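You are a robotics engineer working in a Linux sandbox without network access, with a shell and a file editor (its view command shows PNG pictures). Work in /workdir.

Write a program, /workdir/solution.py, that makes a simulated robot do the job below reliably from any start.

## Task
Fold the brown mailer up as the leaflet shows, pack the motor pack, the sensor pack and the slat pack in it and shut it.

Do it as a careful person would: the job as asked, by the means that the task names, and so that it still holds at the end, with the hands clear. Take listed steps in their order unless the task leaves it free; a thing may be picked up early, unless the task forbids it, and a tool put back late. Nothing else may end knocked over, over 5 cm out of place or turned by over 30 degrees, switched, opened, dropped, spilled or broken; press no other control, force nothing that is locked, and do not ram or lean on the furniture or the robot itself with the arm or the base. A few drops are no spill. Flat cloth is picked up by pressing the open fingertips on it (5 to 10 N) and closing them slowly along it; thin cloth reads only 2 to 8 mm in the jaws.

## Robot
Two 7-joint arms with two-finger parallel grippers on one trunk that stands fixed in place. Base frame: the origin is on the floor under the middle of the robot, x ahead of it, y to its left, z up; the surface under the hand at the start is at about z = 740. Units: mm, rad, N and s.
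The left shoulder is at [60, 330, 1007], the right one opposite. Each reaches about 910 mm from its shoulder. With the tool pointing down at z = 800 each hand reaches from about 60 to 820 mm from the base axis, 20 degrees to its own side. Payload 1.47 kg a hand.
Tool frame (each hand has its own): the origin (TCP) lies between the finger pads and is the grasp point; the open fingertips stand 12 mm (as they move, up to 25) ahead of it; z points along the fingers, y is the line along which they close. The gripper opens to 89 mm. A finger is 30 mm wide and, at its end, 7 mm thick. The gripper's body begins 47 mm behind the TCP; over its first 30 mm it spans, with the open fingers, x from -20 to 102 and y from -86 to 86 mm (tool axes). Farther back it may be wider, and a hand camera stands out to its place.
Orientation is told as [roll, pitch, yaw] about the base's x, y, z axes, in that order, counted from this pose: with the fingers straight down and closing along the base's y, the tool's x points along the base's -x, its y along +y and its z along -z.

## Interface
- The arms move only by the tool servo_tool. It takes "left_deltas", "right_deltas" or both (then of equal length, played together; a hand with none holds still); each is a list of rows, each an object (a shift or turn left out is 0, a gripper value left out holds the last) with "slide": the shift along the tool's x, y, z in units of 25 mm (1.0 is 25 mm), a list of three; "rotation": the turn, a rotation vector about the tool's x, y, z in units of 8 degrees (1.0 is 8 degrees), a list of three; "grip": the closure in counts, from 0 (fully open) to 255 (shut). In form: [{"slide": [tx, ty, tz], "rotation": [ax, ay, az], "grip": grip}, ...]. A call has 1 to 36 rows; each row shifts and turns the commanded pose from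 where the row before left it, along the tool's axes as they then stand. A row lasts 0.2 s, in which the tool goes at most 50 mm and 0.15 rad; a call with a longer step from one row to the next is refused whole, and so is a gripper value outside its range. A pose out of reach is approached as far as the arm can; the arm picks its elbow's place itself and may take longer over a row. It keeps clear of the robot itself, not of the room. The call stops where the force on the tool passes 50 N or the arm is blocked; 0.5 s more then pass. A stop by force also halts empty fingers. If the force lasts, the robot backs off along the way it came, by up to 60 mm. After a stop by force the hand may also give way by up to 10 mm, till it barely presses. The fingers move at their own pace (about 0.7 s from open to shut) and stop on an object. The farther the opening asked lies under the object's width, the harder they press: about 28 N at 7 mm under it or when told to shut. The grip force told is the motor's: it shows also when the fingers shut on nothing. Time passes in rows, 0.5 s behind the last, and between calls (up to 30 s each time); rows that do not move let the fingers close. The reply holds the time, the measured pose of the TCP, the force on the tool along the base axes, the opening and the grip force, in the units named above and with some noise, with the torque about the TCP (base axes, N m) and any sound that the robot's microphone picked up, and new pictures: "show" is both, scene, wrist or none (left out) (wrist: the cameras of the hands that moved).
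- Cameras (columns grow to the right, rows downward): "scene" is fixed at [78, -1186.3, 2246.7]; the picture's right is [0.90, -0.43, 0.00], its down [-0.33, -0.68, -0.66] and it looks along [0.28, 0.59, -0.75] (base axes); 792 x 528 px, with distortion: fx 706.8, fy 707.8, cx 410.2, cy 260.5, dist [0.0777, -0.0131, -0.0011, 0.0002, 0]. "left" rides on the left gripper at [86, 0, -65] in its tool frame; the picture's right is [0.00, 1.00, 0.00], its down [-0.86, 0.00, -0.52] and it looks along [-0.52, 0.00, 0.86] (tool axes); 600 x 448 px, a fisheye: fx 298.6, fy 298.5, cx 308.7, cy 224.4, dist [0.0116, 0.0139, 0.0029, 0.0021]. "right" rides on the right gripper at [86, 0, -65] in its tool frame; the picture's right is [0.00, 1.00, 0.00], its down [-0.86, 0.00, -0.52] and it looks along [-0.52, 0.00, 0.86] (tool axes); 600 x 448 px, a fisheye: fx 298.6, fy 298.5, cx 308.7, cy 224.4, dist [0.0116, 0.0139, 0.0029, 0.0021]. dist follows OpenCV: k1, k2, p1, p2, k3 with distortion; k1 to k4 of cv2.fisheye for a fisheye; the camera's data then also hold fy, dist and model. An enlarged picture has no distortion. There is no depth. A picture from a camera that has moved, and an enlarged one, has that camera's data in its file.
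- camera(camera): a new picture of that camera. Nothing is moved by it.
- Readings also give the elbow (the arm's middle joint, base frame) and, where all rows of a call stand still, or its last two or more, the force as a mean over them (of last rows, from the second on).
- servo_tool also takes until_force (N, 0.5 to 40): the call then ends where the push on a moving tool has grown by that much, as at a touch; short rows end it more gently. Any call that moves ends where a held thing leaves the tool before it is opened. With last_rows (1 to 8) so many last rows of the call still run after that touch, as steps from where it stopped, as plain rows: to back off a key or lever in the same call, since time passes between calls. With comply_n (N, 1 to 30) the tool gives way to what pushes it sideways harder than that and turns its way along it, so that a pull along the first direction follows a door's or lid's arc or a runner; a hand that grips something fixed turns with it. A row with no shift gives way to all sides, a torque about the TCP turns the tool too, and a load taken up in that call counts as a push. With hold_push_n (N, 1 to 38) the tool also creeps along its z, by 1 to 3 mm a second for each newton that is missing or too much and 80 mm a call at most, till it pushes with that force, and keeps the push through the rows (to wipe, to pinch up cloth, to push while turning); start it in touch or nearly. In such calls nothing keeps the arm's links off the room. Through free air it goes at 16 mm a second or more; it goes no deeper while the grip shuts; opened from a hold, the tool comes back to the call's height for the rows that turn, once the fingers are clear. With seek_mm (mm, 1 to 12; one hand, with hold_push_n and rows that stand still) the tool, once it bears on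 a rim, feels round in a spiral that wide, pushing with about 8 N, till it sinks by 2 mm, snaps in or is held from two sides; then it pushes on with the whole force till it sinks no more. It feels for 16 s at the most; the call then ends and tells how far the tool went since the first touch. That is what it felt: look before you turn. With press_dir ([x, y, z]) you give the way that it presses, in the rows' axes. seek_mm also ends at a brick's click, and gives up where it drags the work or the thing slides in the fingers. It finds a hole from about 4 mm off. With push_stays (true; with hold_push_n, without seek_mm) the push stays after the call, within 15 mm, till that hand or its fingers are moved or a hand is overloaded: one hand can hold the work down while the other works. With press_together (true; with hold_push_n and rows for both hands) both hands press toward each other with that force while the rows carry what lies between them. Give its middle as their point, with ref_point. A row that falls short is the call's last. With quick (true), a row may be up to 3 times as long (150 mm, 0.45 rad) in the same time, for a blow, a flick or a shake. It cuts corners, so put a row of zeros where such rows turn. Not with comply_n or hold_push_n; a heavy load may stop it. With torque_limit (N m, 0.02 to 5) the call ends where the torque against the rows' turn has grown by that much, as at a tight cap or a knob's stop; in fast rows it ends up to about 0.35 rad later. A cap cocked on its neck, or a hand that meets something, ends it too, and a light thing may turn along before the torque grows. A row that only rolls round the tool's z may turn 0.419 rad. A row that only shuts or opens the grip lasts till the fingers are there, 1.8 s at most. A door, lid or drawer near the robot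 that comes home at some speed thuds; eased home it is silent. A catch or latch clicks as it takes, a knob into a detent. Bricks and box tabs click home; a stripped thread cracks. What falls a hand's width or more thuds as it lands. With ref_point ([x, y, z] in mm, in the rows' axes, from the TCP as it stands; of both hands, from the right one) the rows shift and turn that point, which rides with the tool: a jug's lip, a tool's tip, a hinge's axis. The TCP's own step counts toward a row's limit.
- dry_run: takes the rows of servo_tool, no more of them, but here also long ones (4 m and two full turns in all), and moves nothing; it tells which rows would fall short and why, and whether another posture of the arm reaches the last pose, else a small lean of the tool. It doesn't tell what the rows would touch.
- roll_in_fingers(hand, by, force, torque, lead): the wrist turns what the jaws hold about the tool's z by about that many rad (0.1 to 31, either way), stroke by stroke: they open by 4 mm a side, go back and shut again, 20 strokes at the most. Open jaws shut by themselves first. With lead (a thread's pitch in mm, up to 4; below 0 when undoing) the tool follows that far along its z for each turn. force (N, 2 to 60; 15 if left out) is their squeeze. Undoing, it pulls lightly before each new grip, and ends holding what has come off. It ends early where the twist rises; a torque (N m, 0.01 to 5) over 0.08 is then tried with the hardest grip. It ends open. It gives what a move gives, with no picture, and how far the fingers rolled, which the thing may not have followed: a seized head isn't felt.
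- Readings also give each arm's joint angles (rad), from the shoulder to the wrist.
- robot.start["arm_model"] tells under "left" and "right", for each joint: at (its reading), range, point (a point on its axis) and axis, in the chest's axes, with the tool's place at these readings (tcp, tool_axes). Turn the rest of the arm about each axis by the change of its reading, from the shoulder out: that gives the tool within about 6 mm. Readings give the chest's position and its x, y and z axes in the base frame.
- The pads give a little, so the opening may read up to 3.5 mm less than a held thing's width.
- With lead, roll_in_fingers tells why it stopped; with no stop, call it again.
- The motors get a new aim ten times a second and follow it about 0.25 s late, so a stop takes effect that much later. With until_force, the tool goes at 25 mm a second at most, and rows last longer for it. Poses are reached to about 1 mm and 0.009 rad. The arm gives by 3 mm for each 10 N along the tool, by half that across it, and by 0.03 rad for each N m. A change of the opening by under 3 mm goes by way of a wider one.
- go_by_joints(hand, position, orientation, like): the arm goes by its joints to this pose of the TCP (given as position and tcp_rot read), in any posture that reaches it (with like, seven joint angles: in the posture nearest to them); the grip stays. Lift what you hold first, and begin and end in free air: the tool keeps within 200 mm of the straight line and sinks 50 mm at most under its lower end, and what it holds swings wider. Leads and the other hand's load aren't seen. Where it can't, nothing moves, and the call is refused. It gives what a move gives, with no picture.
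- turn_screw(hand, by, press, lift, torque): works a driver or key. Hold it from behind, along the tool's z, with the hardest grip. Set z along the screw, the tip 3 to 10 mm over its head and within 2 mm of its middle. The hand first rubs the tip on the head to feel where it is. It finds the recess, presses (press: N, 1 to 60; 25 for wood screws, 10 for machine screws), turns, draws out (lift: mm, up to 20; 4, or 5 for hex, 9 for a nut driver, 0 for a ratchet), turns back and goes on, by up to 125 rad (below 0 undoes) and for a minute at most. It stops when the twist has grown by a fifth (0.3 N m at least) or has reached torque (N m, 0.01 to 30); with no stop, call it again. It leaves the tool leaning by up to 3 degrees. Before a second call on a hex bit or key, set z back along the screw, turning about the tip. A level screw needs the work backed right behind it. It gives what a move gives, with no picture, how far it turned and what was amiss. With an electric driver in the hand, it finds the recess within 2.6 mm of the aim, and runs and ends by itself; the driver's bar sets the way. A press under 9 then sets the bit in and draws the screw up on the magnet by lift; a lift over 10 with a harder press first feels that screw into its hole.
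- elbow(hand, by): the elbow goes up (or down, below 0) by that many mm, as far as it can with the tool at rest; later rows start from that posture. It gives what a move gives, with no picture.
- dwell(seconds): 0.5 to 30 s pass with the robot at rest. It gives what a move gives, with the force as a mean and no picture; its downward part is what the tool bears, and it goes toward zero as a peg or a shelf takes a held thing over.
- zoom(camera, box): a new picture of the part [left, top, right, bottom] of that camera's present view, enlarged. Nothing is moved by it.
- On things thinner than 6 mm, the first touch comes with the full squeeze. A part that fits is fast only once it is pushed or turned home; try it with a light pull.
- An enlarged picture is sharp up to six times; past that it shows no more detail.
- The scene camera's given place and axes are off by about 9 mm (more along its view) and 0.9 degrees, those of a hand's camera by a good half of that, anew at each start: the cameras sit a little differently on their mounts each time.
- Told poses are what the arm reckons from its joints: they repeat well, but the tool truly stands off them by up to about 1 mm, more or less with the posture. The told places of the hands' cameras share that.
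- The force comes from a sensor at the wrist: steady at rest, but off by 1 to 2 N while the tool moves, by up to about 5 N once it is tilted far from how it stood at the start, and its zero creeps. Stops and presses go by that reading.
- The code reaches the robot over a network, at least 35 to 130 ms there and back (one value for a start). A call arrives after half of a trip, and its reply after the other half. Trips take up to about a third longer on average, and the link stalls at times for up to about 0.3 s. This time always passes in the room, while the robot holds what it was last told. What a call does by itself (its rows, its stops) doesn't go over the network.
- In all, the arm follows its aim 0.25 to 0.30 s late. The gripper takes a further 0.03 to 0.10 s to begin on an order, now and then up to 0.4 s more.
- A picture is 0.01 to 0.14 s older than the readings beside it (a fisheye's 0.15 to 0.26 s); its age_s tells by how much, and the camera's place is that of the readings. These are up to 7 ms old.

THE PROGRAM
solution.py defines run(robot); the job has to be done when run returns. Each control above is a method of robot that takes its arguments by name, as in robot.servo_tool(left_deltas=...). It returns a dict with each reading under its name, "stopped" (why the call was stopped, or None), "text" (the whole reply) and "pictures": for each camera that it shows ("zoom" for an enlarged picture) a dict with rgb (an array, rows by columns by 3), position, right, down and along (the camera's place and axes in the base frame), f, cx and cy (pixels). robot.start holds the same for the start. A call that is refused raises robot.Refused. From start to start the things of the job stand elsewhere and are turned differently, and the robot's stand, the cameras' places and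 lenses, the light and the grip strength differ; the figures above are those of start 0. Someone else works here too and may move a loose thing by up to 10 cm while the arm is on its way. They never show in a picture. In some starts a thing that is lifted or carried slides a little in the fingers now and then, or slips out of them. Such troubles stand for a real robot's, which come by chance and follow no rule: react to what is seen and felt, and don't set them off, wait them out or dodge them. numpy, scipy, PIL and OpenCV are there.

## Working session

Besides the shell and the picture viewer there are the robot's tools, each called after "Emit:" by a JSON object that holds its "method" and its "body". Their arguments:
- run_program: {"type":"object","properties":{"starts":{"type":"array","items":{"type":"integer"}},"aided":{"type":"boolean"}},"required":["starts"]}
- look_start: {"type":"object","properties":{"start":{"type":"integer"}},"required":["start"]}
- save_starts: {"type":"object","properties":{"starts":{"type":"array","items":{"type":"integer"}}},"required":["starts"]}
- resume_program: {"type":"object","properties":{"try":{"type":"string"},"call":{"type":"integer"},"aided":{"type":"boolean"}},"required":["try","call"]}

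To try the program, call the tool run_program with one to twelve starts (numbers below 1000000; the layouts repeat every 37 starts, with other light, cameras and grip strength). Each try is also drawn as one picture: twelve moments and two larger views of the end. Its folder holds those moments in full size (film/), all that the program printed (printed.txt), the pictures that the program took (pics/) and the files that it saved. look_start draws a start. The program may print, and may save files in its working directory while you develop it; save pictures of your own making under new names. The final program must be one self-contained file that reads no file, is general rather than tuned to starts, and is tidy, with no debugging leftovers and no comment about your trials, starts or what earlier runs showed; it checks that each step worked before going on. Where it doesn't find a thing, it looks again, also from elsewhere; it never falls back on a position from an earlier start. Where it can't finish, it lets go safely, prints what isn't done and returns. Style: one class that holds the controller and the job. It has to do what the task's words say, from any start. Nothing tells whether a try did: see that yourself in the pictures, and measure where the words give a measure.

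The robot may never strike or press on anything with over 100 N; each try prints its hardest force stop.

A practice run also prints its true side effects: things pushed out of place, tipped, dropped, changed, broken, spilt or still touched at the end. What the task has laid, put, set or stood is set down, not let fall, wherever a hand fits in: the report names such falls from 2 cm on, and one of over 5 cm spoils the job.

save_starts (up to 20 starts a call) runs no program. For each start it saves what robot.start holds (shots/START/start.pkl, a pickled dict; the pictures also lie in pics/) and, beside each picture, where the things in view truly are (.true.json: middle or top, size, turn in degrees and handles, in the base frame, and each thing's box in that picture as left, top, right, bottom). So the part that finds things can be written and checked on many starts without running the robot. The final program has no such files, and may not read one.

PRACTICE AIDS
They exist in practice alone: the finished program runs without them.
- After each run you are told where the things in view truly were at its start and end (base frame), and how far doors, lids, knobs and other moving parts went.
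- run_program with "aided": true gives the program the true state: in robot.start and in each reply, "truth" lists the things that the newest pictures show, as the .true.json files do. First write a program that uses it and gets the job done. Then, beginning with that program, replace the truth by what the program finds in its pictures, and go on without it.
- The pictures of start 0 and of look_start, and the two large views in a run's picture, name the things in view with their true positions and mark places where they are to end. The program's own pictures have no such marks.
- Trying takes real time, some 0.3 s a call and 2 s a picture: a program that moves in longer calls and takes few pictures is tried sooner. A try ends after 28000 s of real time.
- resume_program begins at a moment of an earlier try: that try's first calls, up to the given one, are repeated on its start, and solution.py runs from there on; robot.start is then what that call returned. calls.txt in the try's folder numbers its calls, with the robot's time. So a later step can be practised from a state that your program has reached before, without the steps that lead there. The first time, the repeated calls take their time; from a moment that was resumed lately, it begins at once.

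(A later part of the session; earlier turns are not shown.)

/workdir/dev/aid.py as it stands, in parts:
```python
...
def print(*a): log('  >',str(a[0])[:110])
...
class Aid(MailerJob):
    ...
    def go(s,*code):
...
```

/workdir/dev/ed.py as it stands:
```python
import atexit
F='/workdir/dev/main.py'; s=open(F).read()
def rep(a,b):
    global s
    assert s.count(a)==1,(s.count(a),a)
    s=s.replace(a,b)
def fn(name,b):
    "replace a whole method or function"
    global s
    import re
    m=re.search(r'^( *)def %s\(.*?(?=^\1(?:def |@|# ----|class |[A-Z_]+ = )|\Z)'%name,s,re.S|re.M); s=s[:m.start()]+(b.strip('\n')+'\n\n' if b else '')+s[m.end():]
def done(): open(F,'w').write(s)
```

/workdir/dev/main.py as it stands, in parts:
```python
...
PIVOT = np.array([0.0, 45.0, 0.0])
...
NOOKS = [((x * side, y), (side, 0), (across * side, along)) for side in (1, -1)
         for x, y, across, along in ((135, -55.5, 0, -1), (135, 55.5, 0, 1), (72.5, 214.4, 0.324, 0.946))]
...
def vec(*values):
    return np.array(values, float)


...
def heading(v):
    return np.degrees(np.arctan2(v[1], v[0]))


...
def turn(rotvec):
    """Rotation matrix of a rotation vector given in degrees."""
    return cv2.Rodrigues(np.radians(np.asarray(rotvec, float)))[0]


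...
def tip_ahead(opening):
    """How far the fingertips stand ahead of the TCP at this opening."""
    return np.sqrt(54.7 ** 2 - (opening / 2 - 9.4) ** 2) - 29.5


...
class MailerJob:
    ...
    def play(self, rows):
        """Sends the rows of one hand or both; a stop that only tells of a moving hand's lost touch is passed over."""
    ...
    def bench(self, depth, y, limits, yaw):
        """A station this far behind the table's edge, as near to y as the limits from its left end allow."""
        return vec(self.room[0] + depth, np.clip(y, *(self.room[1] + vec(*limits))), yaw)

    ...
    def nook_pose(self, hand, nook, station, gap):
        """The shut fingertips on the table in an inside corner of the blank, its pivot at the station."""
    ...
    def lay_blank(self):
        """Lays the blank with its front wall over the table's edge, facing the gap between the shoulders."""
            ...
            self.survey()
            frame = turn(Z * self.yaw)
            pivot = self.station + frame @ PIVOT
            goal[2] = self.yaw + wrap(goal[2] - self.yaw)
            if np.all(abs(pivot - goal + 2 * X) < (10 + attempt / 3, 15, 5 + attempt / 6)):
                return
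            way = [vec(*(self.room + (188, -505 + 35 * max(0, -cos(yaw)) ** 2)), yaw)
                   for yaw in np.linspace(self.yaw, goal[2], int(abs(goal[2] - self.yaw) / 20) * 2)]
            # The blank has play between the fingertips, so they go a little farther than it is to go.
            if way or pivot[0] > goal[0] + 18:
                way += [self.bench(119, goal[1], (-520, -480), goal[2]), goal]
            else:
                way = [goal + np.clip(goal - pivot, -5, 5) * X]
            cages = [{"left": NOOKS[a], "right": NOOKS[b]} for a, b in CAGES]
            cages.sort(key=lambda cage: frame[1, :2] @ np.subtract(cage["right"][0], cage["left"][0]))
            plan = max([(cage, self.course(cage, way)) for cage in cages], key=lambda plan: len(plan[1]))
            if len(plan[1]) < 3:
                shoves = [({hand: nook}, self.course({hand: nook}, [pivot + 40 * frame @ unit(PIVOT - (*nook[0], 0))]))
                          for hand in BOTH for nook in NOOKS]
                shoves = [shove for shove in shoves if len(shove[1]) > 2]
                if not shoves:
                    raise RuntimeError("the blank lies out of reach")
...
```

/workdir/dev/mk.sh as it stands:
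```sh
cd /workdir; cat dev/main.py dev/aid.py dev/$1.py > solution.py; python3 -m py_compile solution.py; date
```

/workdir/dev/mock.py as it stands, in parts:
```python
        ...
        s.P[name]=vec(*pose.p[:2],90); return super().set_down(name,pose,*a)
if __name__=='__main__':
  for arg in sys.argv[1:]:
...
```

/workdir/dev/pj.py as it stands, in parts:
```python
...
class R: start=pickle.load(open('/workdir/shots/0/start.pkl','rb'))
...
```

View /workdir/pics/a.png

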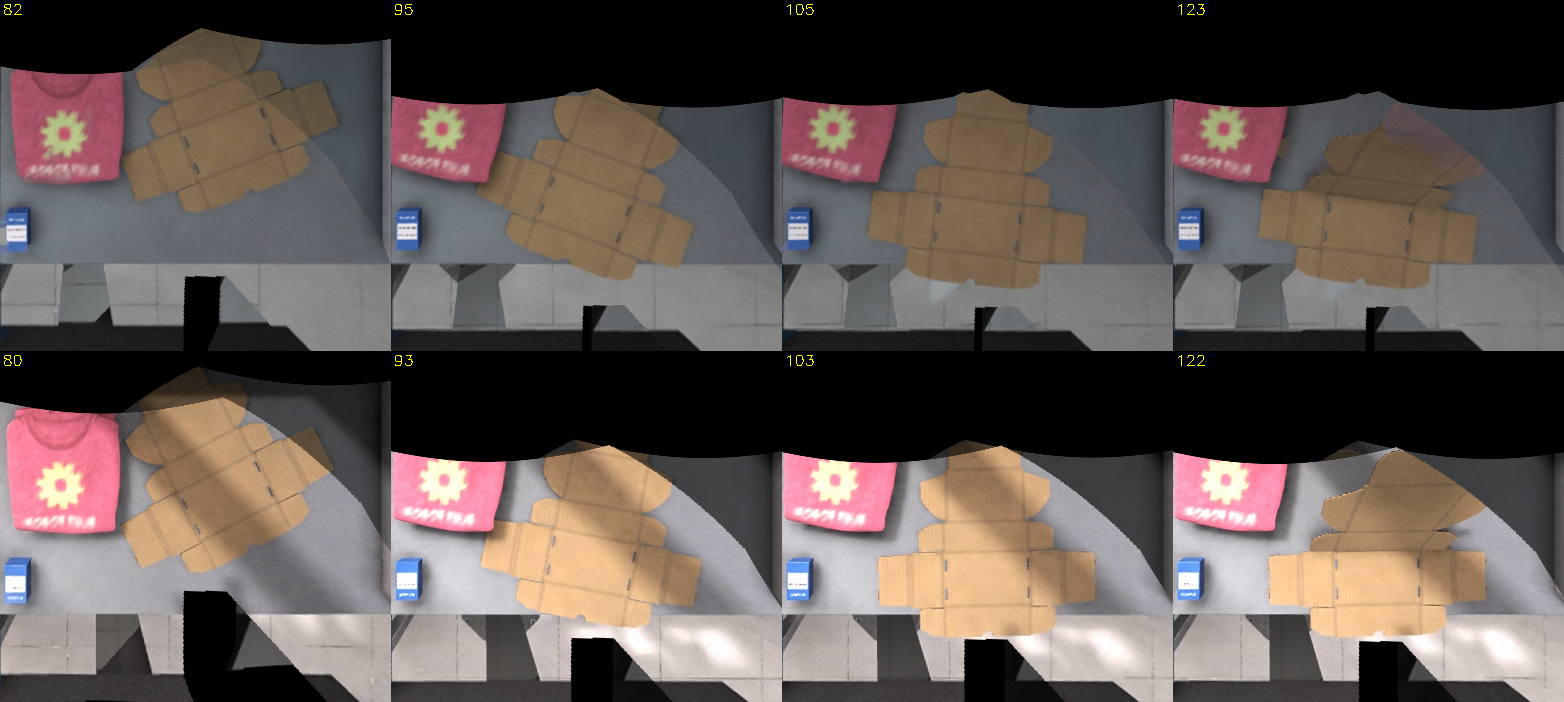

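View /workdir/pics/b.png

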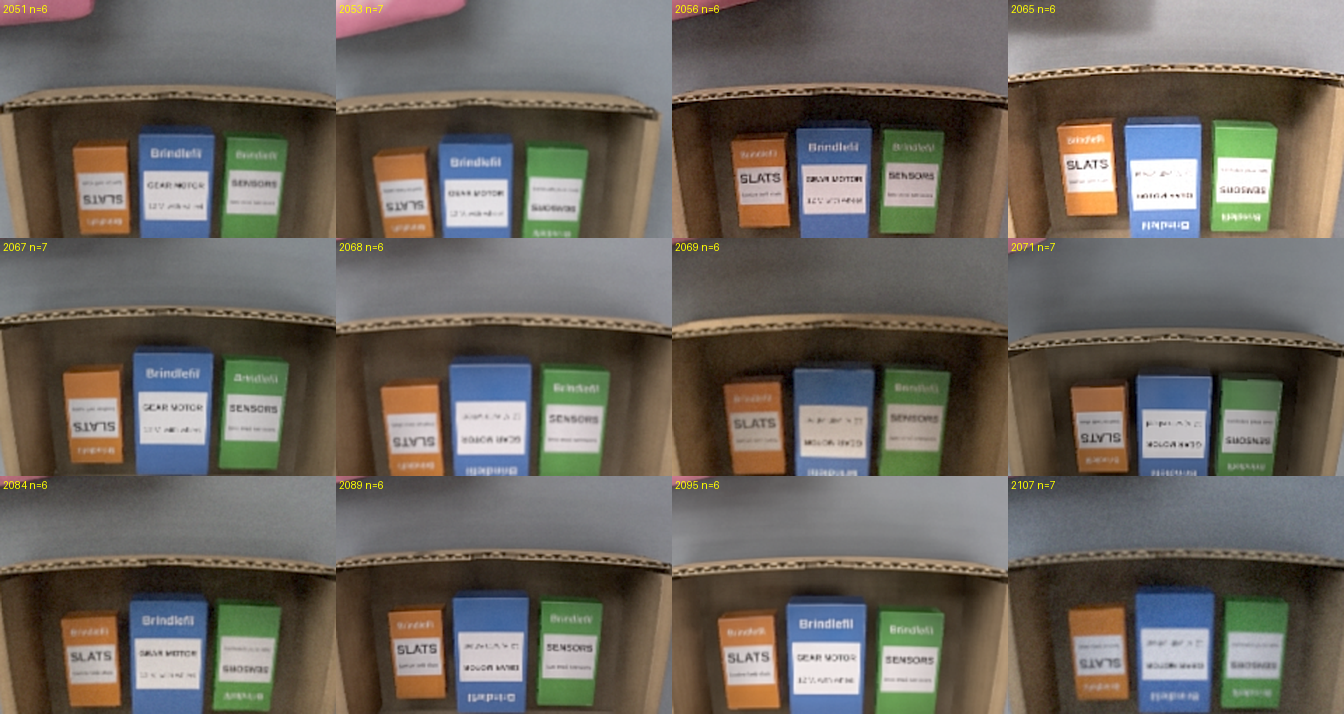

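```bash
cd /workdir/dev && cat > cage.py <<'E'
from pj import *
class Stop(Exception): pass
def plan(room,st):
    j=MailerJob(R); j.room=vec(*room); j.station=vec(*st); j.survey=lambda:0
    def steer(n,c): j.plan=n,c; raise Stop
    j.steer=steer
    try: j.lay_blank()
    except Stop: return j
if __name__=='__main__':
  for room,a,b in [((356,192),(605,-276,-69),(467.8,-205.6,-110.4)),((354,288),(592,-176,-63),(461,-121.6,-100.7)),((412,240),(629,-250,-110.6),(531,-153,-109)),
     ((356,382),(561,-71,-60),(443,-122,-87)),((356,190),(590,-333,-105),(438,-209,-101)),((356,288),(564,-198,-74),(436,-127,-88)),((460,290),(592,-246,-61),(541,-127,-88)),((358,288),(486,-220,-120),(426,-132,-90)),((410,288),(591,-135,-151),(497,-117,-96)),((356,242),(535,-283,-70),(460,-155,-103)),((354,292),(564,-197,-120),(469,-133,-94))]:
    j=plan(room,a); n,c=j.plan; o=[]
    for h,k in n.items():
        p=j.nook_pose(h,k,c[-1],2.5); tip=p.p+tip_ahead(0)*p.R[:,2]; p0=j.nook_pose(h,k,c[0],10)
        o+=[h[0],NOOKS.index(k),'lean0 %.0f'%np.degrees(np.arccos(-p0.R[2,2])),'r0 %.0f'%np.hypot(*(p0.p-j.shoulder[h])[:2]),((tip-vec(*b))@turn(Z*b[2]))[:2].round()]
    print(a,b,*o)
E
python3 cage.py
```

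```text
(605, -276, -69) (467.8, -205.6, -110.4) l 3 lean0 0 r0 641 [-125. -133.] r 1 lean0 0 r0 678 [146.  64.]
(592, -176, -63) (461, -121.6, -100.7) l 3 lean0 0 r0 562 [-127. -126.] r 1 lean0 0 r0 674 [147.  66.]
(629, -250, -110.6) (531, -153, -109) l 3 lean0 9 r0 682 [-109. -146.] r 1 lean0 0 r0 590 [149.  68.]
(561, -71, -60) (443, -122, -87) l 4 lean0 0 r0 541 [-146.   71.] r 0 lean0 0 r0 523 [153. -82.]
(590, -333, -105) (438, -209, -101) l 3 lean0 13 r0 691 [-152.  -82.] r 1 lean0 0 r0 584 [147.  68.]
(564, -198, -74) (436, -127, -88) l 5 lean0 25 r0 784 [-85. 229.] r 0 lean0 0 r0 478 [149. -72.]
(592, -246, -61) (541, -127, -88) l 4 lean0 0 r0 663 [-153.   74.] r 0 lean0 0 r0 549 [149. -73.]
(486, -220, -120) (426, -132, -90) l 3 lean0 0 r0 579 [-159.  -61.] r 2 lean0 0 r0 584 [ 84. 235.]
(591, -135, -151) (497, -117, -96) l 3 lean0 10 r0 705 [-135.  -95.] r 2 lean0 0 r0 564 [ 76. 225.]
(535, -283, -70) (460, -155, -103) l 3 lean0 0 r0 604 [-130. -120.] r 1 lean0 0 r0 607 [148.  66.]
(564, -197, -120) (469, -133, -94) l 3 lean0 0 r0 629 [-152. -119.] r 2 lean0 0 r0 659 [ 70. 193.]
```

```bash
cd /workdir/dev && python3 - <<'E'
from ed import *
rep('''            # The blank has play between the fingertips, so they go a little farther than it is to go.
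            if way or pivot[0] > goal[0] + 18:
                way += [self.bench(119, goal[1], (-520, -480), goal[2]), goal]
            else:
                way = [goal + np.clip(goal - pivot, -5, 5) * X]
''','''            if way or pivot[0] > goal[0] + 40:
                way.append(self.bench(128, goal[1], (-520, -485), goal[2]))
            else:
                # The blank is squared up before it passes the shirts; the fingertips go farther by its play.
                way = [vec(goal[0] + np.clip(goal[0] - pivot[0], -5, 5), pivot[1], goal[2]), goal]
''')
done()
E
cd .. && sh dev/mk.sh t1 && cd dev && python3 - <<'E'
from cage import *
import itertools
worst=Counter()
for dx,dy in [(0,0),(0,-50),(0,-100),(0,50),(0,100),(50,-50),(50,0),(50,50),(50,100),(100,0),(100,-100),(100,100),(50,-100)]:
    room=vec(357+dx,287+dy); gy=np.clip(-125,room[1]-520,room[1]-402); yaw=-90+heading(vec(room[0]+224,gy+125))
    for ex,ey,ea in itertools.product((-8,0,12,30),(-12,0,8),(-12,0,5)):
        p=vec(room[0]+128+ex,min(gy,room[1]-485)+ey,yaw+ea); j=plan(room,p-turn(Z*p[2])@PIVOT)
        worst[dx,dy,'ok' if j is None or len(j.plan[0])==2 and np.allclose(j.plan[1][-1],(room[0]+124,gy,yaw)) else 'short%d'%len(j.plan[0])]+=1
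print({k:v for k,v in worst.items() if k[2]!='ok'},sum(worst.values()))
E
rm -f /tmp/m_*.txt; for a in 0,-100,605,-276,-69 0,100,608,-97,76 100,0,592,-246,-61 0,0,486,-220,-120; do timeout 400 python3 mock.py $a > /tmp/m_$a.txt 2>&1 & done; wait; cat /tmp/m_*.txt | cut -c1-110 | grep . | grep -v "crease_lid\|tuck_in\|press_lid\|push_ears" | head -20
```

```text
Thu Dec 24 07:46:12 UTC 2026
{(0, -50, 'short2'): 1, (50, -50, 'short2'): 3, (50, 0, 'short2'): 1} 468
0,-100,605,-276,-69 879 s 402 calls
0,0,486,-220,-120 876 s 401 calls
0,100,608,-97,76 887 s 403 calls
   raise_side_wall right basket 3.2 
100,0,592,-246,-61 874 s 401 calls
```

```bash
cd /workdir && cp dev/main.py solution.py && cp dev/main.py dev/main_v11.py && python3 -m py_compile solution.py && awk 'length>120' solution.py | wc -l
```

```text
0
```

Emit:
{"method": "run_program", "body": {"starts": [3046,3049,3050,3051,3052,3055,3057,3058,3062,3064,3065,3068]}}

```text
start 3046: the program ran to its end; ended at 1005 s after 457 calls; force stops 0; side effects: none; picture: runs/079_start3046/film.png
truly, at the start (base frame, mm): brown mailer middle [590.0, -333.0, 741.0], turned -105.0 degrees; motor pack middle [455.0, 160.0, 753.0], turned -135.0 degrees; brown mailer inside top [594.0, -334.0, 743.0], turned -105.0 degrees; sensor pack middle [412.0, 78.0, 750.0], turned 90.0 degrees; slat pack middle [428.0, -192.0, 750.0], turned 130.0 degrees; brown mailer right front ear middle [482.0, -416.0, 741.0], turned to -0.0 degrees (shut 90.0, open 0.0); brown mailer right wall top middle [550.0, -480.0, 741.0], turned to 0.0 degrees (shut 90.0, open 0.0); brown mailer right inner wall middle [542.0, -512.0, 741.0], turned to 0.0 degrees (shut 90.0, open 0.0); brown mailer right outer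 wall middle [559.0, -448.0, 741.0], turned to -0.0 degrees (shut 90.0, open 0.0); brown mailer front wall middle [509.0, -311.0, 741.0], turned to 0.0 degrees (shut 90.0, open 0.0); brown mailer right back ear middle [642.0, -459.0, 741.0], turned to 0.0 degrees (shut 90.0, open 0.0); folded pink t-shirt middle [650.0, 47.0, 771.0], turned -89.0 degrees; brown mailer back wall middle [672.0, -355.0, 741.0], turned to -0.0 degrees (shut 90.0, open 0.0); pink t-shirt middle [513.0, -713.0, 760.0], its own corners (two of the hem, then the upper outer ends) [[606.0, -785.0, 796.0], [611.0, -730.0, 749.0], [599.0, -631.0, 781.0], [440.0, -835.0, 780.0]], the middle of its top edge [395.0, -598.0, 773.0], 32% lying open; folded pink t-shirt middle [658.0, 52.0, 750.0], turned -91.0 degrees; brown mailer left front ear middle [538.0, -206.0, 741.0], turned to -0.0 degrees (shut 90.0, open 0.0)
truly, at the end (base frame, mm): brown mailer lid middle [446.0, -55.0, 800.0], turned to 91.3 degrees (shut 90.0, open 0.0); brown mailer back wall middle [393.0, -55.0, 772.0], turned to 91.3 degrees (shut 90.0, open 0.0); brown mailer left wall top middle [446.0, -140.0, 803.0], turned to 88.1 degrees (shut 90.0, open 0.0); brown mailer right wall top middle [447.0, 30.0, 802.0], turned to 91.6 degrees (shut 90.0, open 0.0); brown mailer right lid wing middle [446.0, 20.0, 778.0], turned to 95.3 degrees (shut 90.0, open 0.0); brown mailer left lid wing middle [445.0, -130.0, 778.0], turned to 94.9 degrees (shut 90.0, open 0.0); brown mailer left inner wall middle [446.0, -137.0, 773.0], turned to 91.2 degrees (shut 90.0, open 0.0); brown mailer right inner wall middle [447.0, 26.0, 772.0], turned to 87.7 degrees (shut 90.0, open 0.0); brown mailer left outer wall middle [446.0, -144.0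, 772.0], turned to 89.5 degrees (shut 90.0, open 0.0); brown mailer right outer wall middle [447.0, 33.0, 772.0], turned to 89.5 degrees (shut 90.0, open 0.0); brown mailer tuck flap middle [498.0, -55.0, 771.0], turned to 88.3 degrees (shut 90.0, open 0.0); brown mailer front wall middle [501.0, -55.0, 772.0], turned to 87.8 degrees (shut 90.0, open 0.0); motor clamp middle [500.0, 355.0, 758.0], turned -90.0 degrees; folded pink t-shirt middle [653.0, 48.0, 771.0], turned -88.0 degrees; end sensor middle [570.0, 356.0, 754.0], turned -90.0 degrees; folded pink t-shirt middle [662.0, 53.0, 750.0], turned -90.0 degrees
truly, parts that move: brown mailer right front ear turns from 90 (shut) to 0 (open) degrees: -0 at the start, -4.3 to 157.5 on the way, 89.5 at the end; brown mailer right wall top turns from 90 (shut) to 0 (open) degrees: 0 at the start, 0 to 99.4 on the way, 91.6 at the end; brown mailer right inner wall turns from 90 (shut) to 0 (open) degrees: 0 at the start, 0 to 103.5 on the way, 87.7 at the end; brown mailer right outer wall turns from 90 (shut) to 0 (open) degrees: -0 at the start, -0 to 90.4 on the way, 89.5 at the end; brown mailer front wall turns from 90 (shut) to 0 (open) degrees: 0 at the start, -0.2 to 136.7 on the way, 87.8 at the end; brown mailer right back ear turns from 90 (shut) to 0 (open) degrees: 0 at the start, -1.2 to 149.2 on the way, 89.5 at the end; brown mailer back wall turns from 90 (shut) to 0 (open) degrees: -0 at the start, -0 to 140.4 on the way, 91.3 at the end; brown mailer left front ear turns from 90 (shut) to 0 (open) degrees: -0 at the start, -4.3 to 154.7 on the way, 89.5 at the end
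Drawing back: the jaws did not close on the slat pack.
The mailer is folded, packed and shut.

start 3049: the program ran to its end; ended at 1036 s after 460 calls; force stops 0; side effects: none; picture: runs/079_start3049/film.png
truly, at the start (base frame, mm): brown mailer middle [535.0, -283.0, 741.0], turned -70.0 degrees; motor pack middle [447.0, -32.0, 753.0], turned 124.0 degrees; brown mailer inside top [538.0, -282.0, 743.0], turned -70.0 degrees; sensor pack middle [416.0, 86.0, 750.0], turned 69.0 degrees; slat pack middle [432.0, 198.0, 750.0], turned -150.0 degrees; brown mailer right front ear middle [494.0, -414.0, 741.0], turned to -0.0 degrees (shut 90.0, open 0.0); brown mailer front wall middle [456.0, -312.0, 741.0], turned to 0.0 degrees (shut 90.0, open 0.0); brown mailer right outer wall middle [575.0, -395.0, 741.0], turned to -0.0 degrees (shut 90.0, open 0.0); brown mailer right wall top middle [587.0, -427.0, 741.0], turned to 0.0 degrees (shut 90.0, open 0.0); brown mailer right inner wall middle [598.0, -458.0, 741.0], turned to 0.0 degrees (shut 90.0, open 0.0); brown mailer right back ear middle [650.0, -357.0, 741.0], turned to 0.0 degrees (shut 90.0, open 0.0); brown mailer back wall middle [614.0, -254.0, 741.0], turned to -0.0 degrees (shut 90.0, open 0.0); brown mailer left front ear middle [420.0, -209.0, 741.0], turned to -0.0 degrees (shut 90.0, open 0.0); brown mailer left outer wall middle [494.0, -171.0, 741.0], turned to -0.0 degrees (shut 90.0, open 0.0); brown mailer left wall top middle [483.0, -140.0, 741.0], turned to 0.0 degrees (shut 90.0, open 0.0); brown mailer left back ear middle [576.0, -153.0, 741.0], turned to 0.0 degrees (shut 90.0, open 0.0)
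truly, at the end (base frame, mm): brown mailer lid middle [453.0, -7.0, 800.0], turned to 91.3 degrees (shut 90.0, open 0.0); brown mailer back wall middle [400.0, -7.0, 772.0], turned to 91.3 degrees (shut 90.0, open 0.0); brown mailer right wall top middle [452.0, 78.0, 803.0], turned to 88.7 degrees (shut 90.0, open 0.0); brown mailer left wall top middle [454.0, -92.0, 802.0], turned to 91.8 degrees (shut 90.0, open 0.0); brown mailer right lid wing middle [452.0, 69.0, 778.0], turned to 93.5 degrees (shut 90.0, open 0.0); brown mailer right inner wall middle [453.0, 75.0, 773.0], turned to 90.6 degrees (shut 90.0, open 0.0); brown mailer left inner wall middle [453.0, -88.0, 772.0], turned to 87.6 degrees (shut 90.0, open 0.0); brown mailer right outer wall middle [452.0, 82.0, 772.0], turned to 89.5 degrees (shut 90.0, open 0.0); brown mailer left outer wall middle [454.0, -95.0, 772.0], turned to 89.5 degrees (shut 90.0, open 0.0); brown mailer tuck flap middle [504.0, -6.0, 771.0], turned to 88.3 degrees (shut 90.0, open 0.0); brown mailer front wall middle [508.0, -6.0, 772.0], turned to 88.0 degrees (shut 90.0, open 0.0); folded pink t-shirt middle [650.0, 97.0, 771.0], turned -89.0 degrees; motor clamp middle [500.0, 405.0, 758.0], turned -90.0 degrees; end sensor middle [570.0, 406.0, 754.0], turned -90.0 degrees; folded pink t-shirt middle [658.0, 102.0, 750.0], turned -91.0 degrees; black thumb nut middle [640.0, 415.0, 747.0], turned 90.0 degrees
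truly, parts that move: brown mailer right front ear turns from 90 (shut) to 0 (open) degrees: -0 at the start, -5.6 to 160.3 on the way, 89.5 at the end; brown mailer front wall turns from 90 (shut) to 0 (open) degrees: 0 at the start, 0 to 137.2 on the way, 88 at the end; brown mailer right outer wall turns from 90 (shut) to 0 (open) degrees: -0 at the start, -0 to 90.4 on the way, 89.5 at the end; brown mailer right wall top turns from 90 (shut) to 0 (open) degrees: 0 at the start, 0 to 99.6 on the way, 88.7 at the end; brown mailer right inner wall turns from 90 (shut) to 0 (open) degrees: 0 at the start, 0 to 104.1 on the way, 90.6 at the end; brown mailer right back ear turns from 90 (shut) to 0 (open) degrees: 0 at the start, -1.2 to 147.6 on the way, 89.5 at the end; brown mailer back wall turns from 90 (shut) to 0 (open) degrees: -0 at the start, -0 to 139.8 on the way, 91.3 at the end; brown mailer left front ear turns from 90 (shut) to 0 (open) degrees: -0 at the start, -5.6 to 158.3 on the way, 89.5 at the end
The mailer is folded, packed and shut.

start 3050: the program ran to its end; ended at 987 s after 427 calls; force stops 0; side effects: none; picture: runs/079_start3050/film.png
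truly, at the start (base frame, mm): brown mailer middle [605.0, -276.0, 741.0], turned -69.0 degrees; motor pack middle [443.0, 75.0, 753.0], turned 161.0 degrees; brown mailer inside top [609.0, -275.0, 743.0], turned -69.0 degrees; sensor pack middle [423.0, -123.0, 750.0], turned 170.0 degrees; slat pack middle [402.0, 177.0, 750.0], turned 75.0 degrees; brown mailer right front ear middle [567.0, -408.0, 741.0], turned to -0.0 degrees (shut 90.0, open 0.0); brown mailer front wall middle [527.0, -307.0, 741.0], turned to 0.0 degrees (shut 90.0, open 0.0); brown mailer right outer wall middle [648.0, -387.0, 741.0], turned to -0.0 degrees (shut 90.0, open 0.0); brown mailer right wall top middle [660.0, -419.0, 741.0], turned to 0.0 degrees (shut 90.0, open 0.0); brown mailer right inner wall middle [672.0, -450.0, 741.0], turned to 0.0 degrees (shut 90.0, open 0.0); brown mailer left front ear middle [489.0, -205.0, 741.0], turned to -0.0 degrees (shut 90.0, open 0.0); brown mailer right back ear middle [722.0, -348.0, 741.0], turned to 0.0 degrees (shut 90.0, open 0.0); brown mailer back wall middle [684.0, -246.0, 741.0], turned to -0.0 degrees (shut 90.0, open 0.0); brown mailer left outer wall middle [563.0, -165.0, 741.0], turned to -0.0 degrees (shut 90.0, open 0.0); brown mailer left wall top middle [550.0, -134.0, 741.0], turned to 0.0 degrees (shut 90.0, open 0.0); brown mailer left inner wall middle [538.0, -103.0, 741.0], turned to 0.0 degrees (shut 90.0, open 0.0)
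truly, at the end (base frame, mm): brown mailer lid middle [460.0, -58.0, 800.0], turned to 91.3 degrees (shut 90.0, open 0.0); brown mailer back wall middle [407.0, -59.0, 772.0], turned to 91.3 degrees (shut 90.0, open 0.0); brown mailer left wall top middle [461.0, -144.0, 803.0], turned to 89.5 degrees (shut 90.0, open 0.0); brown mailer right wall top middle [459.0, 27.0, 802.0], turned to 91.8 degrees (shut 90.0, open 0.0); brown mailer right lid wing middle [458.0, 17.0, 778.0], turned to 92.9 degrees (shut 90.0, open 0.0); brown mailer left inner wall middle [461.0, -140.0, 773.0], turned to 89.9 degrees (shut 90.0, open 0.0); brown mailer right inner wall middle [459.0, 23.0, 772.0], turned to 87.5 degrees (shut 90.0, open 0.0); brown mailer left outer wall middle [461.0, -147.0, 772.0], turned to 89.5 degrees (shut 90.0, open 0.0); brown mailer right outer wall middle [459.0, 30.0, 772.0], turned to 89.5 degrees (shut 90.0, open 0.0); brown mailer tuck flap middle [511.0, -58.0, 771.0], turned to 88.2 degrees (shut 90.0, open 0.0); brown mailer front wall middle [516.0, -58.0, 772.0], turned to 86.9 degrees (shut 90.0, open 0.0); brown mailer left front ear middle [493.0, -143.0, 772.0], turned to 89.4 degrees (shut 90.0, open 0.0); folded pink t-shirt middle [654.0, 48.0, 771.0], turned -88.0 degrees; motor clamp middle [500.0, 355.0, 758.0], turned -90.0 degrees; folded pink t-shirt middle [663.0, 53.0, 750.0], turned -90.0 degrees; end sensor middle [570.0, 356.0, 754.0], turned -90.0 degrees
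truly, parts that move: brown mailer right front ear turns from 90 (shut) to 0 (open) degrees: -0 at the start, -7.1 to 159.6 on the way, 89.5 at the end; brown mailer front wall turns from 90 (shut) to 0 (open) degrees: 0 at the start, 0 to 138 on the way, 86.9 at the end; brown mailer right outer wall turns from 90 (shut) to 0 (open) degrees: -0 at the start, -0 to 90.4 on the way, 89.5 at the end; brown mailer right wall top turns from 90 (shut) to 0 (open) degrees: 0 at the start, 0 to 99.6 on the way, 91.8 at the end; brown mailer right inner wall turns from 90 (shut) to 0 (open) degrees: 0 at the start, 0 to 109.6 on the way, 87.5 at the end; brown mailer left front ear turns from 90 (shut) to 0 (open) degrees: -0 at the start, -7.1 to 157.4 on the way, 89.4 at the end; brown mailer right back ear turns from 90 (shut) to 0 (open) degrees: 0 at the start, -1.2 to 149.5 on the way, 89.5 at the end; brown mailer back wall turns from 90 (shut) to 0 (open) degrees: -0 at the start, -0 to 139.6 on the way, 91.3 at the end
The mailer is folded, packed and shut.

start 3051: the program ran to its end; ended at 1032 s after 467 calls; force stops 0; side effects: none; picture: runs/079_start3051/film.png
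truly, at the start (base frame, mm): brown mailer middle [599.0, -153.0, 741.0], turned 116.0 degrees; motor pack middle [436.0, 80.0, 753.0], turned 79.0 degrees; brown mailer inside top [596.0, -155.0, 743.0], turned 116.0 degrees; sensor pack middle [413.0, 160.0, 750.0], turned -64.0 degrees; slat pack middle [397.0, 237.0, 750.0], turned -53.0 degrees; brown mailer right lid wing middle [405.0, -139.0, 741.0], turned to 0.0 degrees (shut 90.0, open 0.0); brown mailer right back ear middle [477.0, -93.0, 741.0], turned to 0.0 degrees (shut 90.0, open 0.0); brown mailer lid middle [449.0, -228.0, 741.0], turned to -0.0 degrees (shut 90.0, open 0.0); brown mailer back wall middle [524.0, -191.0, 741.0], turned to -0.0 degrees (shut 90.0, open 0.0); brown mailer tuck flap middle [378.0, -263.0, 741.0], turned to -0.0 degrees (shut 90.0, open 0.0); brown mailer right outer wall middle [547.0, -47.0, 741.0], turned to -0.0 degrees (shut 90.0, open 0.0); brown mailer right wall top middle [532.0, -16.0, 741.0], turned to 0.0 degrees (shut 90.0, open 0.0); brown mailer left lid wing middle [493.0, -317.0, 741.0], turned to 0.0 degrees (shut 90.0, open 0.0); brown mailer right inner wall middle [517.0, 13.0, 741.0], turned to 0.0 degrees (shut 90.0, open 0.0); brown mailer left back ear middle [573.0, -288.0, 741.0], turned to 0.0 degrees (shut 90.0, open 0.0); folded pink t-shirt middle [650.0, 147.0, 771.0], turned -89.0 degrees
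truly, at the end (base frame, mm): brown mailer lid middle [445.0, 39.0, 800.0], turned to 91.3 degrees (shut 90.0, open 0.0); brown mailer back wall middle [392.0, 40.0, 772.0], turned to 91.3 degrees (shut 90.0, open 0.0); brown mailer left wall top middle [444.0, -47.0, 802.0], turned to 90.5 degrees (shut 90.0, open 0.0); brown mailer right wall top middle [447.0, 124.0, 802.0], turned to 91.6 degrees (shut 90.0, open 0.0); brown mailer left lid wing middle [443.0, -36.0, 778.0], turned to 95.5 degrees (shut 90.0, open 0.0); brown mailer right lid wing middle [446.0, 113.0, 778.0], turned to 96.9 degrees (shut 90.0, open 0.0); brown mailer left inner wall middle [444.0, -43.0, 772.0], turned to 88.8 degrees (shut 90.0, open 0.0); brown mailer right inner wall middle [447.0, 120.0, 772.0], turned to 87.7 degrees (shut 90.0, open 0.0); brown mailer left outer wall middle [444.0, -50.0, 772.0], turned to 89.5 degrees (shut 90.0, open 0.0); brown mailer right outer wall middle [448.0, 127.0, 772.0], turned to 89.5 degrees (shut 90.0, open 0.0); brown mailer tuck flap middle [497.0, 37.0, 771.0], turned to 88.3 degrees (shut 90.0, open 0.0); brown mailer front wall middle [501.0, 37.0, 772.0], turned to 87.2 degrees (shut 90.0, open 0.0); folded pink t-shirt middle [650.0, 147.0, 771.0], turned -89.0 degrees; motor clamp middle [500.0, 455.0, 758.0], turned -90.0 degrees; folded pink t-shirt middle [658.0, 152.0, 750.0], turned -91.0 degrees; end sensor middle [570.0, 456.0, 754.0], turned -90.0 degrees
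truly, parts that move: brown mailer right lid wing turns from 90 (shut) to 0 (open) degrees: 0 at the start, 0 to 164 on the way, 96.9 at the end; brown mailer right back ear turns from 90 (shut) to 0 (open) degrees: 0 at the start, -1.1 to 151.9 on the way, 89.5 at the end; brown mailer lid turns from 90 (shut) to 0 (open) degrees: -0 at the start, -3.2 to 91.3 on the way, 91.3 at the end; brown mailer back wall turns from 90 (shut) to 0 (open) degrees: -0 at the start, -0 to 140.4 on the way, 91.3 at the end; brown mailer tuck flap turns from 90 (shut) to 0 (open) degrees: -0 at the start, -0 to 102.5 on the way, 88.3 at the end; brown mailer right outer wall turns from 90 (shut) to 0 (open) degrees: -0 at the start, -0.1 to 90.4 on the way, 89.5 at the end; brown mailer right wall top turns from 90 (shut) to 0 (open) degrees: 0 at the start, 0 to 99.5 on the way, 91.6 at the end; brown mailer left lid wing turns from 90 (shut) to 0 (open) degrees: 0 at the start, 0 to 162 on the way, 95.5 at the end
The mailer is folded, packed and shut.

start 3052: the program ran to its end; ended at 993 s after 446 calls; force stops 0; side effects: none; picture: runs/079_start3052/film.png
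truly, at the start (base frame, mm): brown mailer middle [630.0, -251.0, 741.0], turned -110.0 degrees; motor pack middle [487.0, -51.0, 753.0], turned 102.0 degrees; brown mailer inside top [633.0, -253.0, 743.0], turned -110.0 degrees; sensor pack middle [499.0, 224.0, 750.0], turned 31.0 degrees; slat pack middle [476.0, 96.0, 750.0], turned -24.0 degrees; brown mailer right front ear middle [514.0, -324.0, 741.0], turned to -0.0 degrees (shut 90.0, open 0.0); brown mailer front wall middle [551.0, -222.0, 741.0], turned to 0.0 degrees (shut 90.0, open 0.0); brown mailer right outer wall middle [588.0, -363.0, 741.0], turned to -0.0 degrees (shut 90.0, open 0.0); brown mailer right wall top middle [577.0, -395.0, 741.0], turned to 0.0 degrees (shut 90.0, open 0.0); brown mailer left front ear middle [590.0, -121.0, 741.0], turned to -0.0 degrees (shut 90.0, open 0.0); brown mailer right inner wall middle [565.0, -426.0, 741.0], turned to 0.0 degrees (shut 90.0, open 0.0); brown mailer right back ear middle [670.0, -382.0, 741.0], turned to 0.0 degrees (shut 90.0, open 0.0); brown mailer left outer wall middle [671.0, -140.0, 741.0], turned to -0.0 degrees (shut 90.0, open 0.0); brown mailer back wall middle [709.0, -281.0, 741.0], turned to -0.0 degrees (shut 90.0, open 0.0); brown mailer left wall top middle [683.0, -108.0, 741.0], turned to 0.0 degrees (shut 90.0, open 0.0); brown mailer left back ear middle [745.0, -178.0, 741.0], turned to 0.0 degrees (shut 90.0, open 0.0)
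truly, at the end (base frame, mm): brown mailer lid middle [508.0, -5.0, 800.0], turned to 91.3 degrees (shut 90.0, open 0.0); brown mailer back wall middle [455.0, -5.0, 772.0], turned to 91.3 degrees (shut 90.0, open 0.0); brown mailer right wall top middle [508.0, 80.0, 802.0], turned to 90.7 degrees (shut 90.0, open 0.0); brown mailer left wall top middle [508.0, -90.0, 803.0], turned to 89.4 degrees (shut 90.0, open 0.0); brown mailer right lid wing middle [507.0, 70.0, 778.0], turned to 94.9 degrees (shut 90.0, open 0.0); brown mailer left lid wing middle [507.0, -80.0, 778.0], turned to 94.6 degrees (shut 90.0, open 0.0); brown mailer right inner wall middle [508.0, 76.0, 772.0], turned to 88.6 degrees (shut 90.0, open 0.0); brown mailer left inner wall middle [508.0, -86.0, 773.0], turned to 89.9 degrees (shut 90.0, open 0.0); brown mailer right outer wall middle [508.0, 83.0, 772.0], turned to 89.5 degrees (shut 90.0, open 0.0); brown mailer left outer wall middle [508.0, -94.0, 772.0], turned to 89.5 degrees (shut 90.0, open 0.0); brown mailer tuck flap middle [559.0, -5.0, 771.0], turned to 88.3 degrees (shut 90.0, open 0.0); brown mailer front wall middle [563.0, -5.0, 772.0], turned to 87.3 degrees (shut 90.0, open 0.0); motor clamp middle [550.0, 405.0, 758.0], turned -90.0 degrees; folded pink t-shirt middle [700.0, 97.0, 771.0], turned -89.0 degrees; end sensor middle [620.0, 406.0, 754.0], turned -90.0 degrees; folded pink t-shirt middle [708.0, 102.0, 750.0], turned -91.0 degrees
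truly, parts that move: brown mailer right front ear turns from 90 (shut) to 0 (open) degrees: -0 at the start, -4.2 to 158.8 on the way, 89.5 at the end; brown mailer front wall turns from 90 (shut) to 0 (open) degrees: 0 at the start, 0 to 136.6 on the way, 87.3 at the end; brown mailer right outer wall turns from 90 (shut) to 0 (open) degrees: -0 at the start, -0 to 90.4 on the way, 89.5 at the end; brown mailer right wall top turns from 90 (shut) to 0 (open) degrees: 0 at the start, 0 to 99.3 on the way, 90.7 at the end; brown mailer left front ear turns from 90 (shut) to 0 (open) degrees: -0 at the start, -4.2 to 157.5 on the way, 89.5 at the end; brown mailer right inner wall turns from 90 (shut) to 0 (open) degrees: 0 at the start, 0 to 103.7 on the way, 88.6 at the end; brown mailer right back ear turns from 90 (shut) to 0 (open) degrees: 0 at the start, -1.1 to 147.9 on the way, 89.5 at the end; brown mailer left outer wall turns from 90 (shut) to 0 (open) degrees: -0 at the start, -0.1 to 90.4 on the way, 89.5 at the end
Drawing back: the jaws did not close on the slat pack.
The mailer is folded, packed and shut.

start 3055: the program ran to its end; ended at 935 s after 425 calls; force stops 0; side effects: none; picture: runs/079_start3055/film.png
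truly, at the start (base frame, mm): brown mailer middle [594.0, -233.0, 741.0], turned -39.0 degrees; motor pack middle [477.0, 23.0, 753.0], turned -107.0 degrees; brown mailer inside top [597.0, -230.0, 743.0], turned -39.0 degrees; sensor pack middle [508.0, 103.0, 750.0], turned -90.0 degrees; slat pack middle [429.0, 164.0, 750.0], turned 177.0 degrees; brown mailer left front ear middle [457.0, -231.0, 741.0], turned to -0.0 degrees (shut 90.0, open 0.0); brown mailer front wall middle [542.0, -299.0, 741.0], turned to 0.0 degrees (shut 90.0, open 0.0); brown mailer left outer wall middle [501.0, -159.0, 741.0], turned to -0.0 degrees (shut 90.0, open 0.0); brown mailer left wall top middle [475.0, -138.0, 741.0], turned to 0.0 degrees (shut 90.0, open 0.0); brown mailer right front ear middle [627.0, -366.0, 741.0], turned to -0.0 degrees (shut 90.0, open 0.0); brown mailer left inner wall middle [449.0, -117.0, 741.0], turned to 0.0 degrees (shut 90.0, open 0.0); brown mailer left back ear middle [561.0, -101.0, 741.0], turned to 0.0 degrees (shut 90.0, open 0.0); brown mailer right outer wall middle [687.0, -308.0, 741.0], turned to -0.0 degrees (shut 90.0, open 0.0); brown mailer back wall middle [647.0, -167.0, 741.0], turned to -0.0 degrees (shut 90.0, open 0.0); brown mailer right wall top middle [714.0, -329.0, 741.0], turned to 0.0 degrees (shut 90.0, open 0.0); brown mailer right back ear middle [731.0, -236.0, 741.0], turned to 0.0 degrees (shut 90.0, open 0.0)
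truly, at the end (base frame, mm): brown mailer lid middle [507.0, 39.0, 800.0], turned to 91.3 degrees (shut 90.0, open 0.0); brown mailer back wall middle [454.0, 39.0, 772.0], turned to 91.3 degrees (shut 90.0, open 0.0); brown mailer right wall top middle [508.0, 125.0, 802.0], turned to 91.7 degrees (shut 90.0, open 0.0); brown mailer left wall top middle [507.0, -46.0, 803.0], turned to 90.0 degrees (shut 90.0, open 0.0); brown mailer right lid wing middle [507.0, 115.0, 778.0], turned to 94.2 degrees (shut 90.0, open 0.0); brown mailer left lid wing middle [506.0, -36.0, 778.0], turned to 94.3 degrees (shut 90.0, open 0.0); brown mailer right inner wall middle [508.0, 121.0, 772.0], turned to 87.6 degrees (shut 90.0, open 0.0); brown mailer left inner wall middle [507.0, -42.0, 773.0], turned to 89.3 degrees (shut 90.0, open 0.0); brown mailer right outer wall middle [508.0, 128.0, 772.0], turned to 89.5 degrees (shut 90.0, open 0.0); brown mailer left outer wall middle [507.0, -49.0, 772.0], turned to 89.5 degrees (shut 90.0, open 0.0); brown mailer tuck flap middle [559.0, 39.0, 771.0], turned to 88.2 degrees (shut 90.0, open 0.0); brown mailer front wall middle [563.0, 39.0, 772.0], turned to 86.9 degrees (shut 90.0, open 0.0); brown mailer left front ear middle [539.0, -46.0, 772.0], turned to 89.5 degrees (shut 90.0, open 0.0); folded pink t-shirt middle [700.0, 147.0, 771.0], turned -89.0 degrees; motor clamp middle [550.0, 455.0, 758.0], turned -90.0 degrees; folded pink t-shirt middle [708.0, 152.0, 750.0], turned -91.0 degrees
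truly, parts that move: brown mailer left front ear turns from 90 (shut) to 0 (open) degrees: -0 at the start, -5.5 to 160.9 on the way, 89.5 at the end; brown mailer front wall turns from 90 (shut) to 0 (open) degrees: 0 at the start, 0 to 137.1 on the way, 86.9 at the end; brown mailer left outer wall turns from 90 (shut) to 0 (open) degrees: -0 at the start, -0.1 to 90.5 on the way, 89.5 at the end; brown mailer left wall top turns from 90 (shut) to 0 (open) degrees: 0 at the start, 0 to 99.3 on the way, 90 at the end; brown mailer right front ear turns from 90 (shut) to 0 (open) degrees: -0 at the start, -5.5 to 159.9 on the way, 89.5 at the end; brown mailer left inner wall turns from 90 (shut) to 0 (open) degrees: 0 at the start, -0.1 to 108.3 on the way, 89.3 at the end; brown mailer left back ear turns from 90 (shut) to 0 (open) degrees: 0 at the start, -7.9 to 155.7 on the way, 89.5 at the end; brown mailer right outer wall turns from 90 (shut) to 0 (open) degrees: -0 at the start, -0.5 to 90.4 on the way, 89.5 at the end
The mailer is folded, packed and shut.

start 3057: the program ran to its end; ended at 954 s after 436 calls; force stops 0; side effects: none; picture: runs/079_start3057/film.png
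truly, at the start (base frame, mm): brown mailer middle [486.0, -220.0, 741.0], turned -120.0 degrees; motor pack middle [451.0, 96.0, 753.0], turned -64.0 degrees; brown mailer inside top [490.0, -222.0, 743.0], turned -120.0 degrees; sensor pack middle [466.0, 183.0, 750.0], turned -133.0 degrees; slat pack middle [440.0, 250.0, 750.0], turned -89.0 degrees; brown mailer right front ear middle [360.0, -272.0, 741.0], turned to -0.0 degrees (shut 90.0, open 0.0); brown mailer front wall middle [413.0, -177.0, 741.0], turned to 0.0 degrees (shut 90.0, open 0.0); brown mailer right outer wall middle [427.0, -322.0, 741.0], turned to -0.0 degrees (shut 90.0, open 0.0); folded pink t-shirt middle [650.0, 147.0, 771.0], turned -89.0 degrees; brown mailer right wall top middle [410.0, -352.0, 741.0], turned to 0.0 degrees (shut 90.0, open 0.0); brown mailer right inner wall middle [393.0, -381.0, 741.0], turned to 0.0 degrees (shut 90.0, open 0.0); brown mailer right back ear middle [504.0, -355.0, 741.0], turned to 0.0 degrees (shut 90.0, open 0.0); brown mailer back wall middle [560.0, -262.0, 741.0], turned to -0.0 degrees (shut 90.0, open 0.0); brown mailer left front ear middle [469.0, -84.0, 741.0], turned to -0.0 degrees (shut 90.0, open 0.0); folded pink t-shirt middle [658.0, 152.0, 750.0], turned -91.0 degrees; brown mailer left outer wall middle [546.0, -117.0, 741.0], turned to -0.0 degrees (shut 90.0, open 0.0)
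truly, at the end (base frame, mm): brown mailer lid middle [451.0, 39.0, 800.0], turned to 91.3 degrees (shut 90.0, open 0.0); brown mailer back wall middle [398.0, 40.0, 772.0], turned to 91.3 degrees (shut 90.0, open 0.0); brown mailer right wall top middle [453.0, 124.0, 802.0], turned to 91.6 degrees (shut 90.0, open 0.0); brown mailer left wall top middle [449.0, -46.0, 802.0], turned to 91.2 degrees (shut 90.0, open 0.0); brown mailer right lid wing middle [452.0, 114.0, 778.0], turned to 95.2 degrees (shut 90.0, open 0.0); brown mailer right inner wall middle [453.0, 120.0, 772.0], turned to 87.7 degrees (shut 90.0, open 0.0); brown mailer left inner wall middle [449.0, -42.0, 772.0], turned to 88.2 degrees (shut 90.0, open 0.0); brown mailer right outer wall middle [453.0, 128.0, 772.0], turned to 89.5 degrees (shut 90.0, open 0.0); brown mailer left outer wall middle [449.0, -50.0, 772.0], turned to 89.5 degrees (shut 90.0, open 0.0); brown mailer tuck flap middle [502.0, 38.0, 771.0], turned to 88.3 degrees (shut 90.0, open 0.0); brown mailer front wall middle [506.0, 38.0, 772.0], turned to 87.2 degrees (shut 90.0, open 0.0); folded pink t-shirt middle [650.0, 147.0, 771.0], turned -89.0 degrees; motor clamp middle [500.0, 455.0, 758.0], turned -90.0 degrees; folded pink t-shirt middle [658.0, 152.0, 750.0], turned -91.0 degrees; end sensor middle [570.0, 456.0, 754.0], turned -90.0 degrees; black thumb nut middle [640.0, 465.0, 747.0], turned 90.0 degrees
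truly, parts that move: brown mailer right front ear turns from 90 (shut) to 0 (open) degrees: -0 at the start, -2.8 to 156.8 on the way, 89.5 at the end; brown mailer front wall turns from 90 (shut) to 0 (open) degrees: 0 at the start, 0 to 135.8 on the way, 87.2 at the end; brown mailer right outer wall turns from 90 (shut) to 0 (open) degrees: -0 at the start, -0 to 90.4 on the way, 89.5 at the end; brown mailer right wall top turns from 90 (shut) to 0 (open) degrees: 0 at the start, 0 to 98.7 on the way, 91.6 at the end; brown mailer right inner wall turns from 90 (shut) to 0 (open) degrees: 0 at the start, 0 to 101.7 on the way, 87.7 at the end; brown mailer right back ear turns from 90 (shut) to 0 (open) degrees: 0 at the start, -1.2 to 150.5 on the way, 89.5 at the end; brown mailer back wall turns from 90 (shut) to 0 (open) degrees: -0 at the start, -0 to 139.8 on the way, 91.3 at the end; brown mailer left front ear turns from 90 (shut) to 0 (open) degrees: -0 at the start, -2.8 to 156.3 on the way, 89.5 at the end
Drawing back: the jaws did not close on the motor pack.
The mailer is folded, packed and shut.

start 3058: the program ran to its end; ended at 992 s after 448 calls; force stops 0; side effects: none; picture: runs/079_start3058/film.png
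truly, at the start (base frame, mm): brown mailer middle [639.0, -279.0, 741.0], turned 126.0 degrees; motor pack middle [481.0, -15.0, 753.0], turned -56.0 degrees; brown mailer inside top [635.0, -281.0, 743.0], turned 126.0 degrees; sensor pack middle [477.0, 66.0, 750.0], turned -88.0 degrees; slat pack middle [459.0, 217.0, 750.0], turned 34.0 degrees; brown mailer right lid wing middle [445.0, -297.0, 741.0], turned to 0.0 degrees (shut 90.0, open 0.0); brown mailer right back ear middle [507.0, -240.0, 741.0], turned to 0.0 degrees (shut 90.0, open 0.0); brown mailer lid middle [503.0, -377.0, 741.0], turned to -0.0 degrees (shut 90.0, open 0.0); brown mailer back wall middle [570.0, -329.0, 741.0], turned to -0.0 degrees (shut 90.0, open 0.0); brown mailer right outer wall middle [569.0, -183.0, 741.0], turned to -0.0 degrees (shut 90.0, open 0.0); brown mailer right wall top middle [549.0, -155.0, 741.0], turned to 0.0 degrees (shut 90.0, open 0.0); brown mailer right inner wall middle [529.0, -128.0, 741.0], turned to 0.0 degrees (shut 90.0, open 0.0); brown mailer tuck flap middle [439.0, -424.0, 741.0], turned to -0.0 degrees (shut 90.0, open 0.0); brown mailer left lid wing middle [562.0, -458.0, 741.0], turned to 0.0 degrees (shut 90.0, open 0.0); brown mailer right front ear middle [642.0, -142.0, 741.0], turned to -0.0 degrees (shut 90.0, open 0.0); brown mailer left back ear middle [636.0, -416.0, 741.0], turned to 0.0 degrees (shut 90.0, open 0.0)
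truly, at the end (base frame, mm): brown mailer lid middle [508.0, -3.0, 800.0], turned to 91.3 degrees (shut 90.0, open 0.0); brown mailer back wall middle [455.0, -4.0, 772.0], turned to 91.3 degrees (shut 90.0, open 0.0); brown mailer right wall top middle [507.0, 82.0, 803.0], turned to 87.1 degrees (shut 90.0, open 0.0); brown mailer left wall top middle [510.0, -88.0, 803.0], turned to 89.7 degrees (shut 90.0, open 0.0); brown mailer right lid wing middle [507.0, 72.0, 778.0], turned to 94.3 degrees (shut 90.0, open 0.0); brown mailer right inner wall middle [507.0, 79.0, 773.0], turned to 92.2 degrees (shut 90.0, open 0.0); brown mailer left inner wall middle [510.0, -84.0, 773.0], turned to 89.6 degrees (shut 90.0, open 0.0); brown mailer right outer wall middle [507.0, 86.0, 772.0], turned to 89.5 degrees (shut 90.0, open 0.0); brown mailer left outer wall middle [510.0, -91.0, 772.0], turned to 89.5 degrees (shut 90.0, open 0.0); brown mailer tuck flap middle [560.0, -2.0, 771.0], turned to 88.3 degrees (shut 90.0, open 0.0); brown mailer front wall middle [564.0, -2.0, 772.0], turned to 87.8 degrees (shut 90.0, open 0.0); motor clamp middle [550.0, 405.0, 758.0], turned -90.0 degrees; folded pink t-shirt middle [700.0, 97.0, 771.0], turned -89.0 degrees; end sensor middle [620.0, 406.0, 754.0], turned -90.0 degrees; folded pink t-shirt middle [708.0, 102.0, 750.0], turned -91.0 degrees; black thumb nut middle [690.0, 415.0, 747.0], turned 90.0 degrees
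truly, parts that move: brown mailer right lid wing turns from 90 (shut) to 0 (open) degrees: 0 at the start, 0 to 161 on the way, 94.3 at the end; brown mailer right back ear turns from 90 (shut) to 0 (open) degrees: 0 at the start, -1.1 to 148 on the way, 89.5 at the end; brown mailer lid turns from 90 (shut) to 0 (open) degrees: -0 at the start, -2.9 to 91.3 on the way, 91.3 at the end; brown mailer back wall turns from 90 (shut) to 0 (open) degrees: -0 at the start, -0 to 140.3 on the way, 91.3 at the end; brown mailer right outer wall turns from 90 (shut) to 0 (open) degrees: -0 at the start, -0 to 90.4 on the way, 89.5 at the end; brown mailer right wall top turns from 90 (shut) to 0 (open) degrees: 0 at the start, 0 to 98.8 on the way, 87.1 at the end; brown mailer right inner wall turns from 90 (shut) to 0 (open) degrees: 0 at the start, 0 to 105.1 on the way, 92.2 at the end; brown mailer tuck flap turns from 90 (shut) to 0 (open) degrees: -0 at the start, -0 to 102.1 on the way, 88.3 at the end
Drawing back: the sensor pack slipped out of the jaws.
The mailer is folded, packed and shut.

start 3062: the program ran to its end; ended at 956 s after 431 calls; force stops 0; side effects: none; picture: runs/079_start3062/film.png
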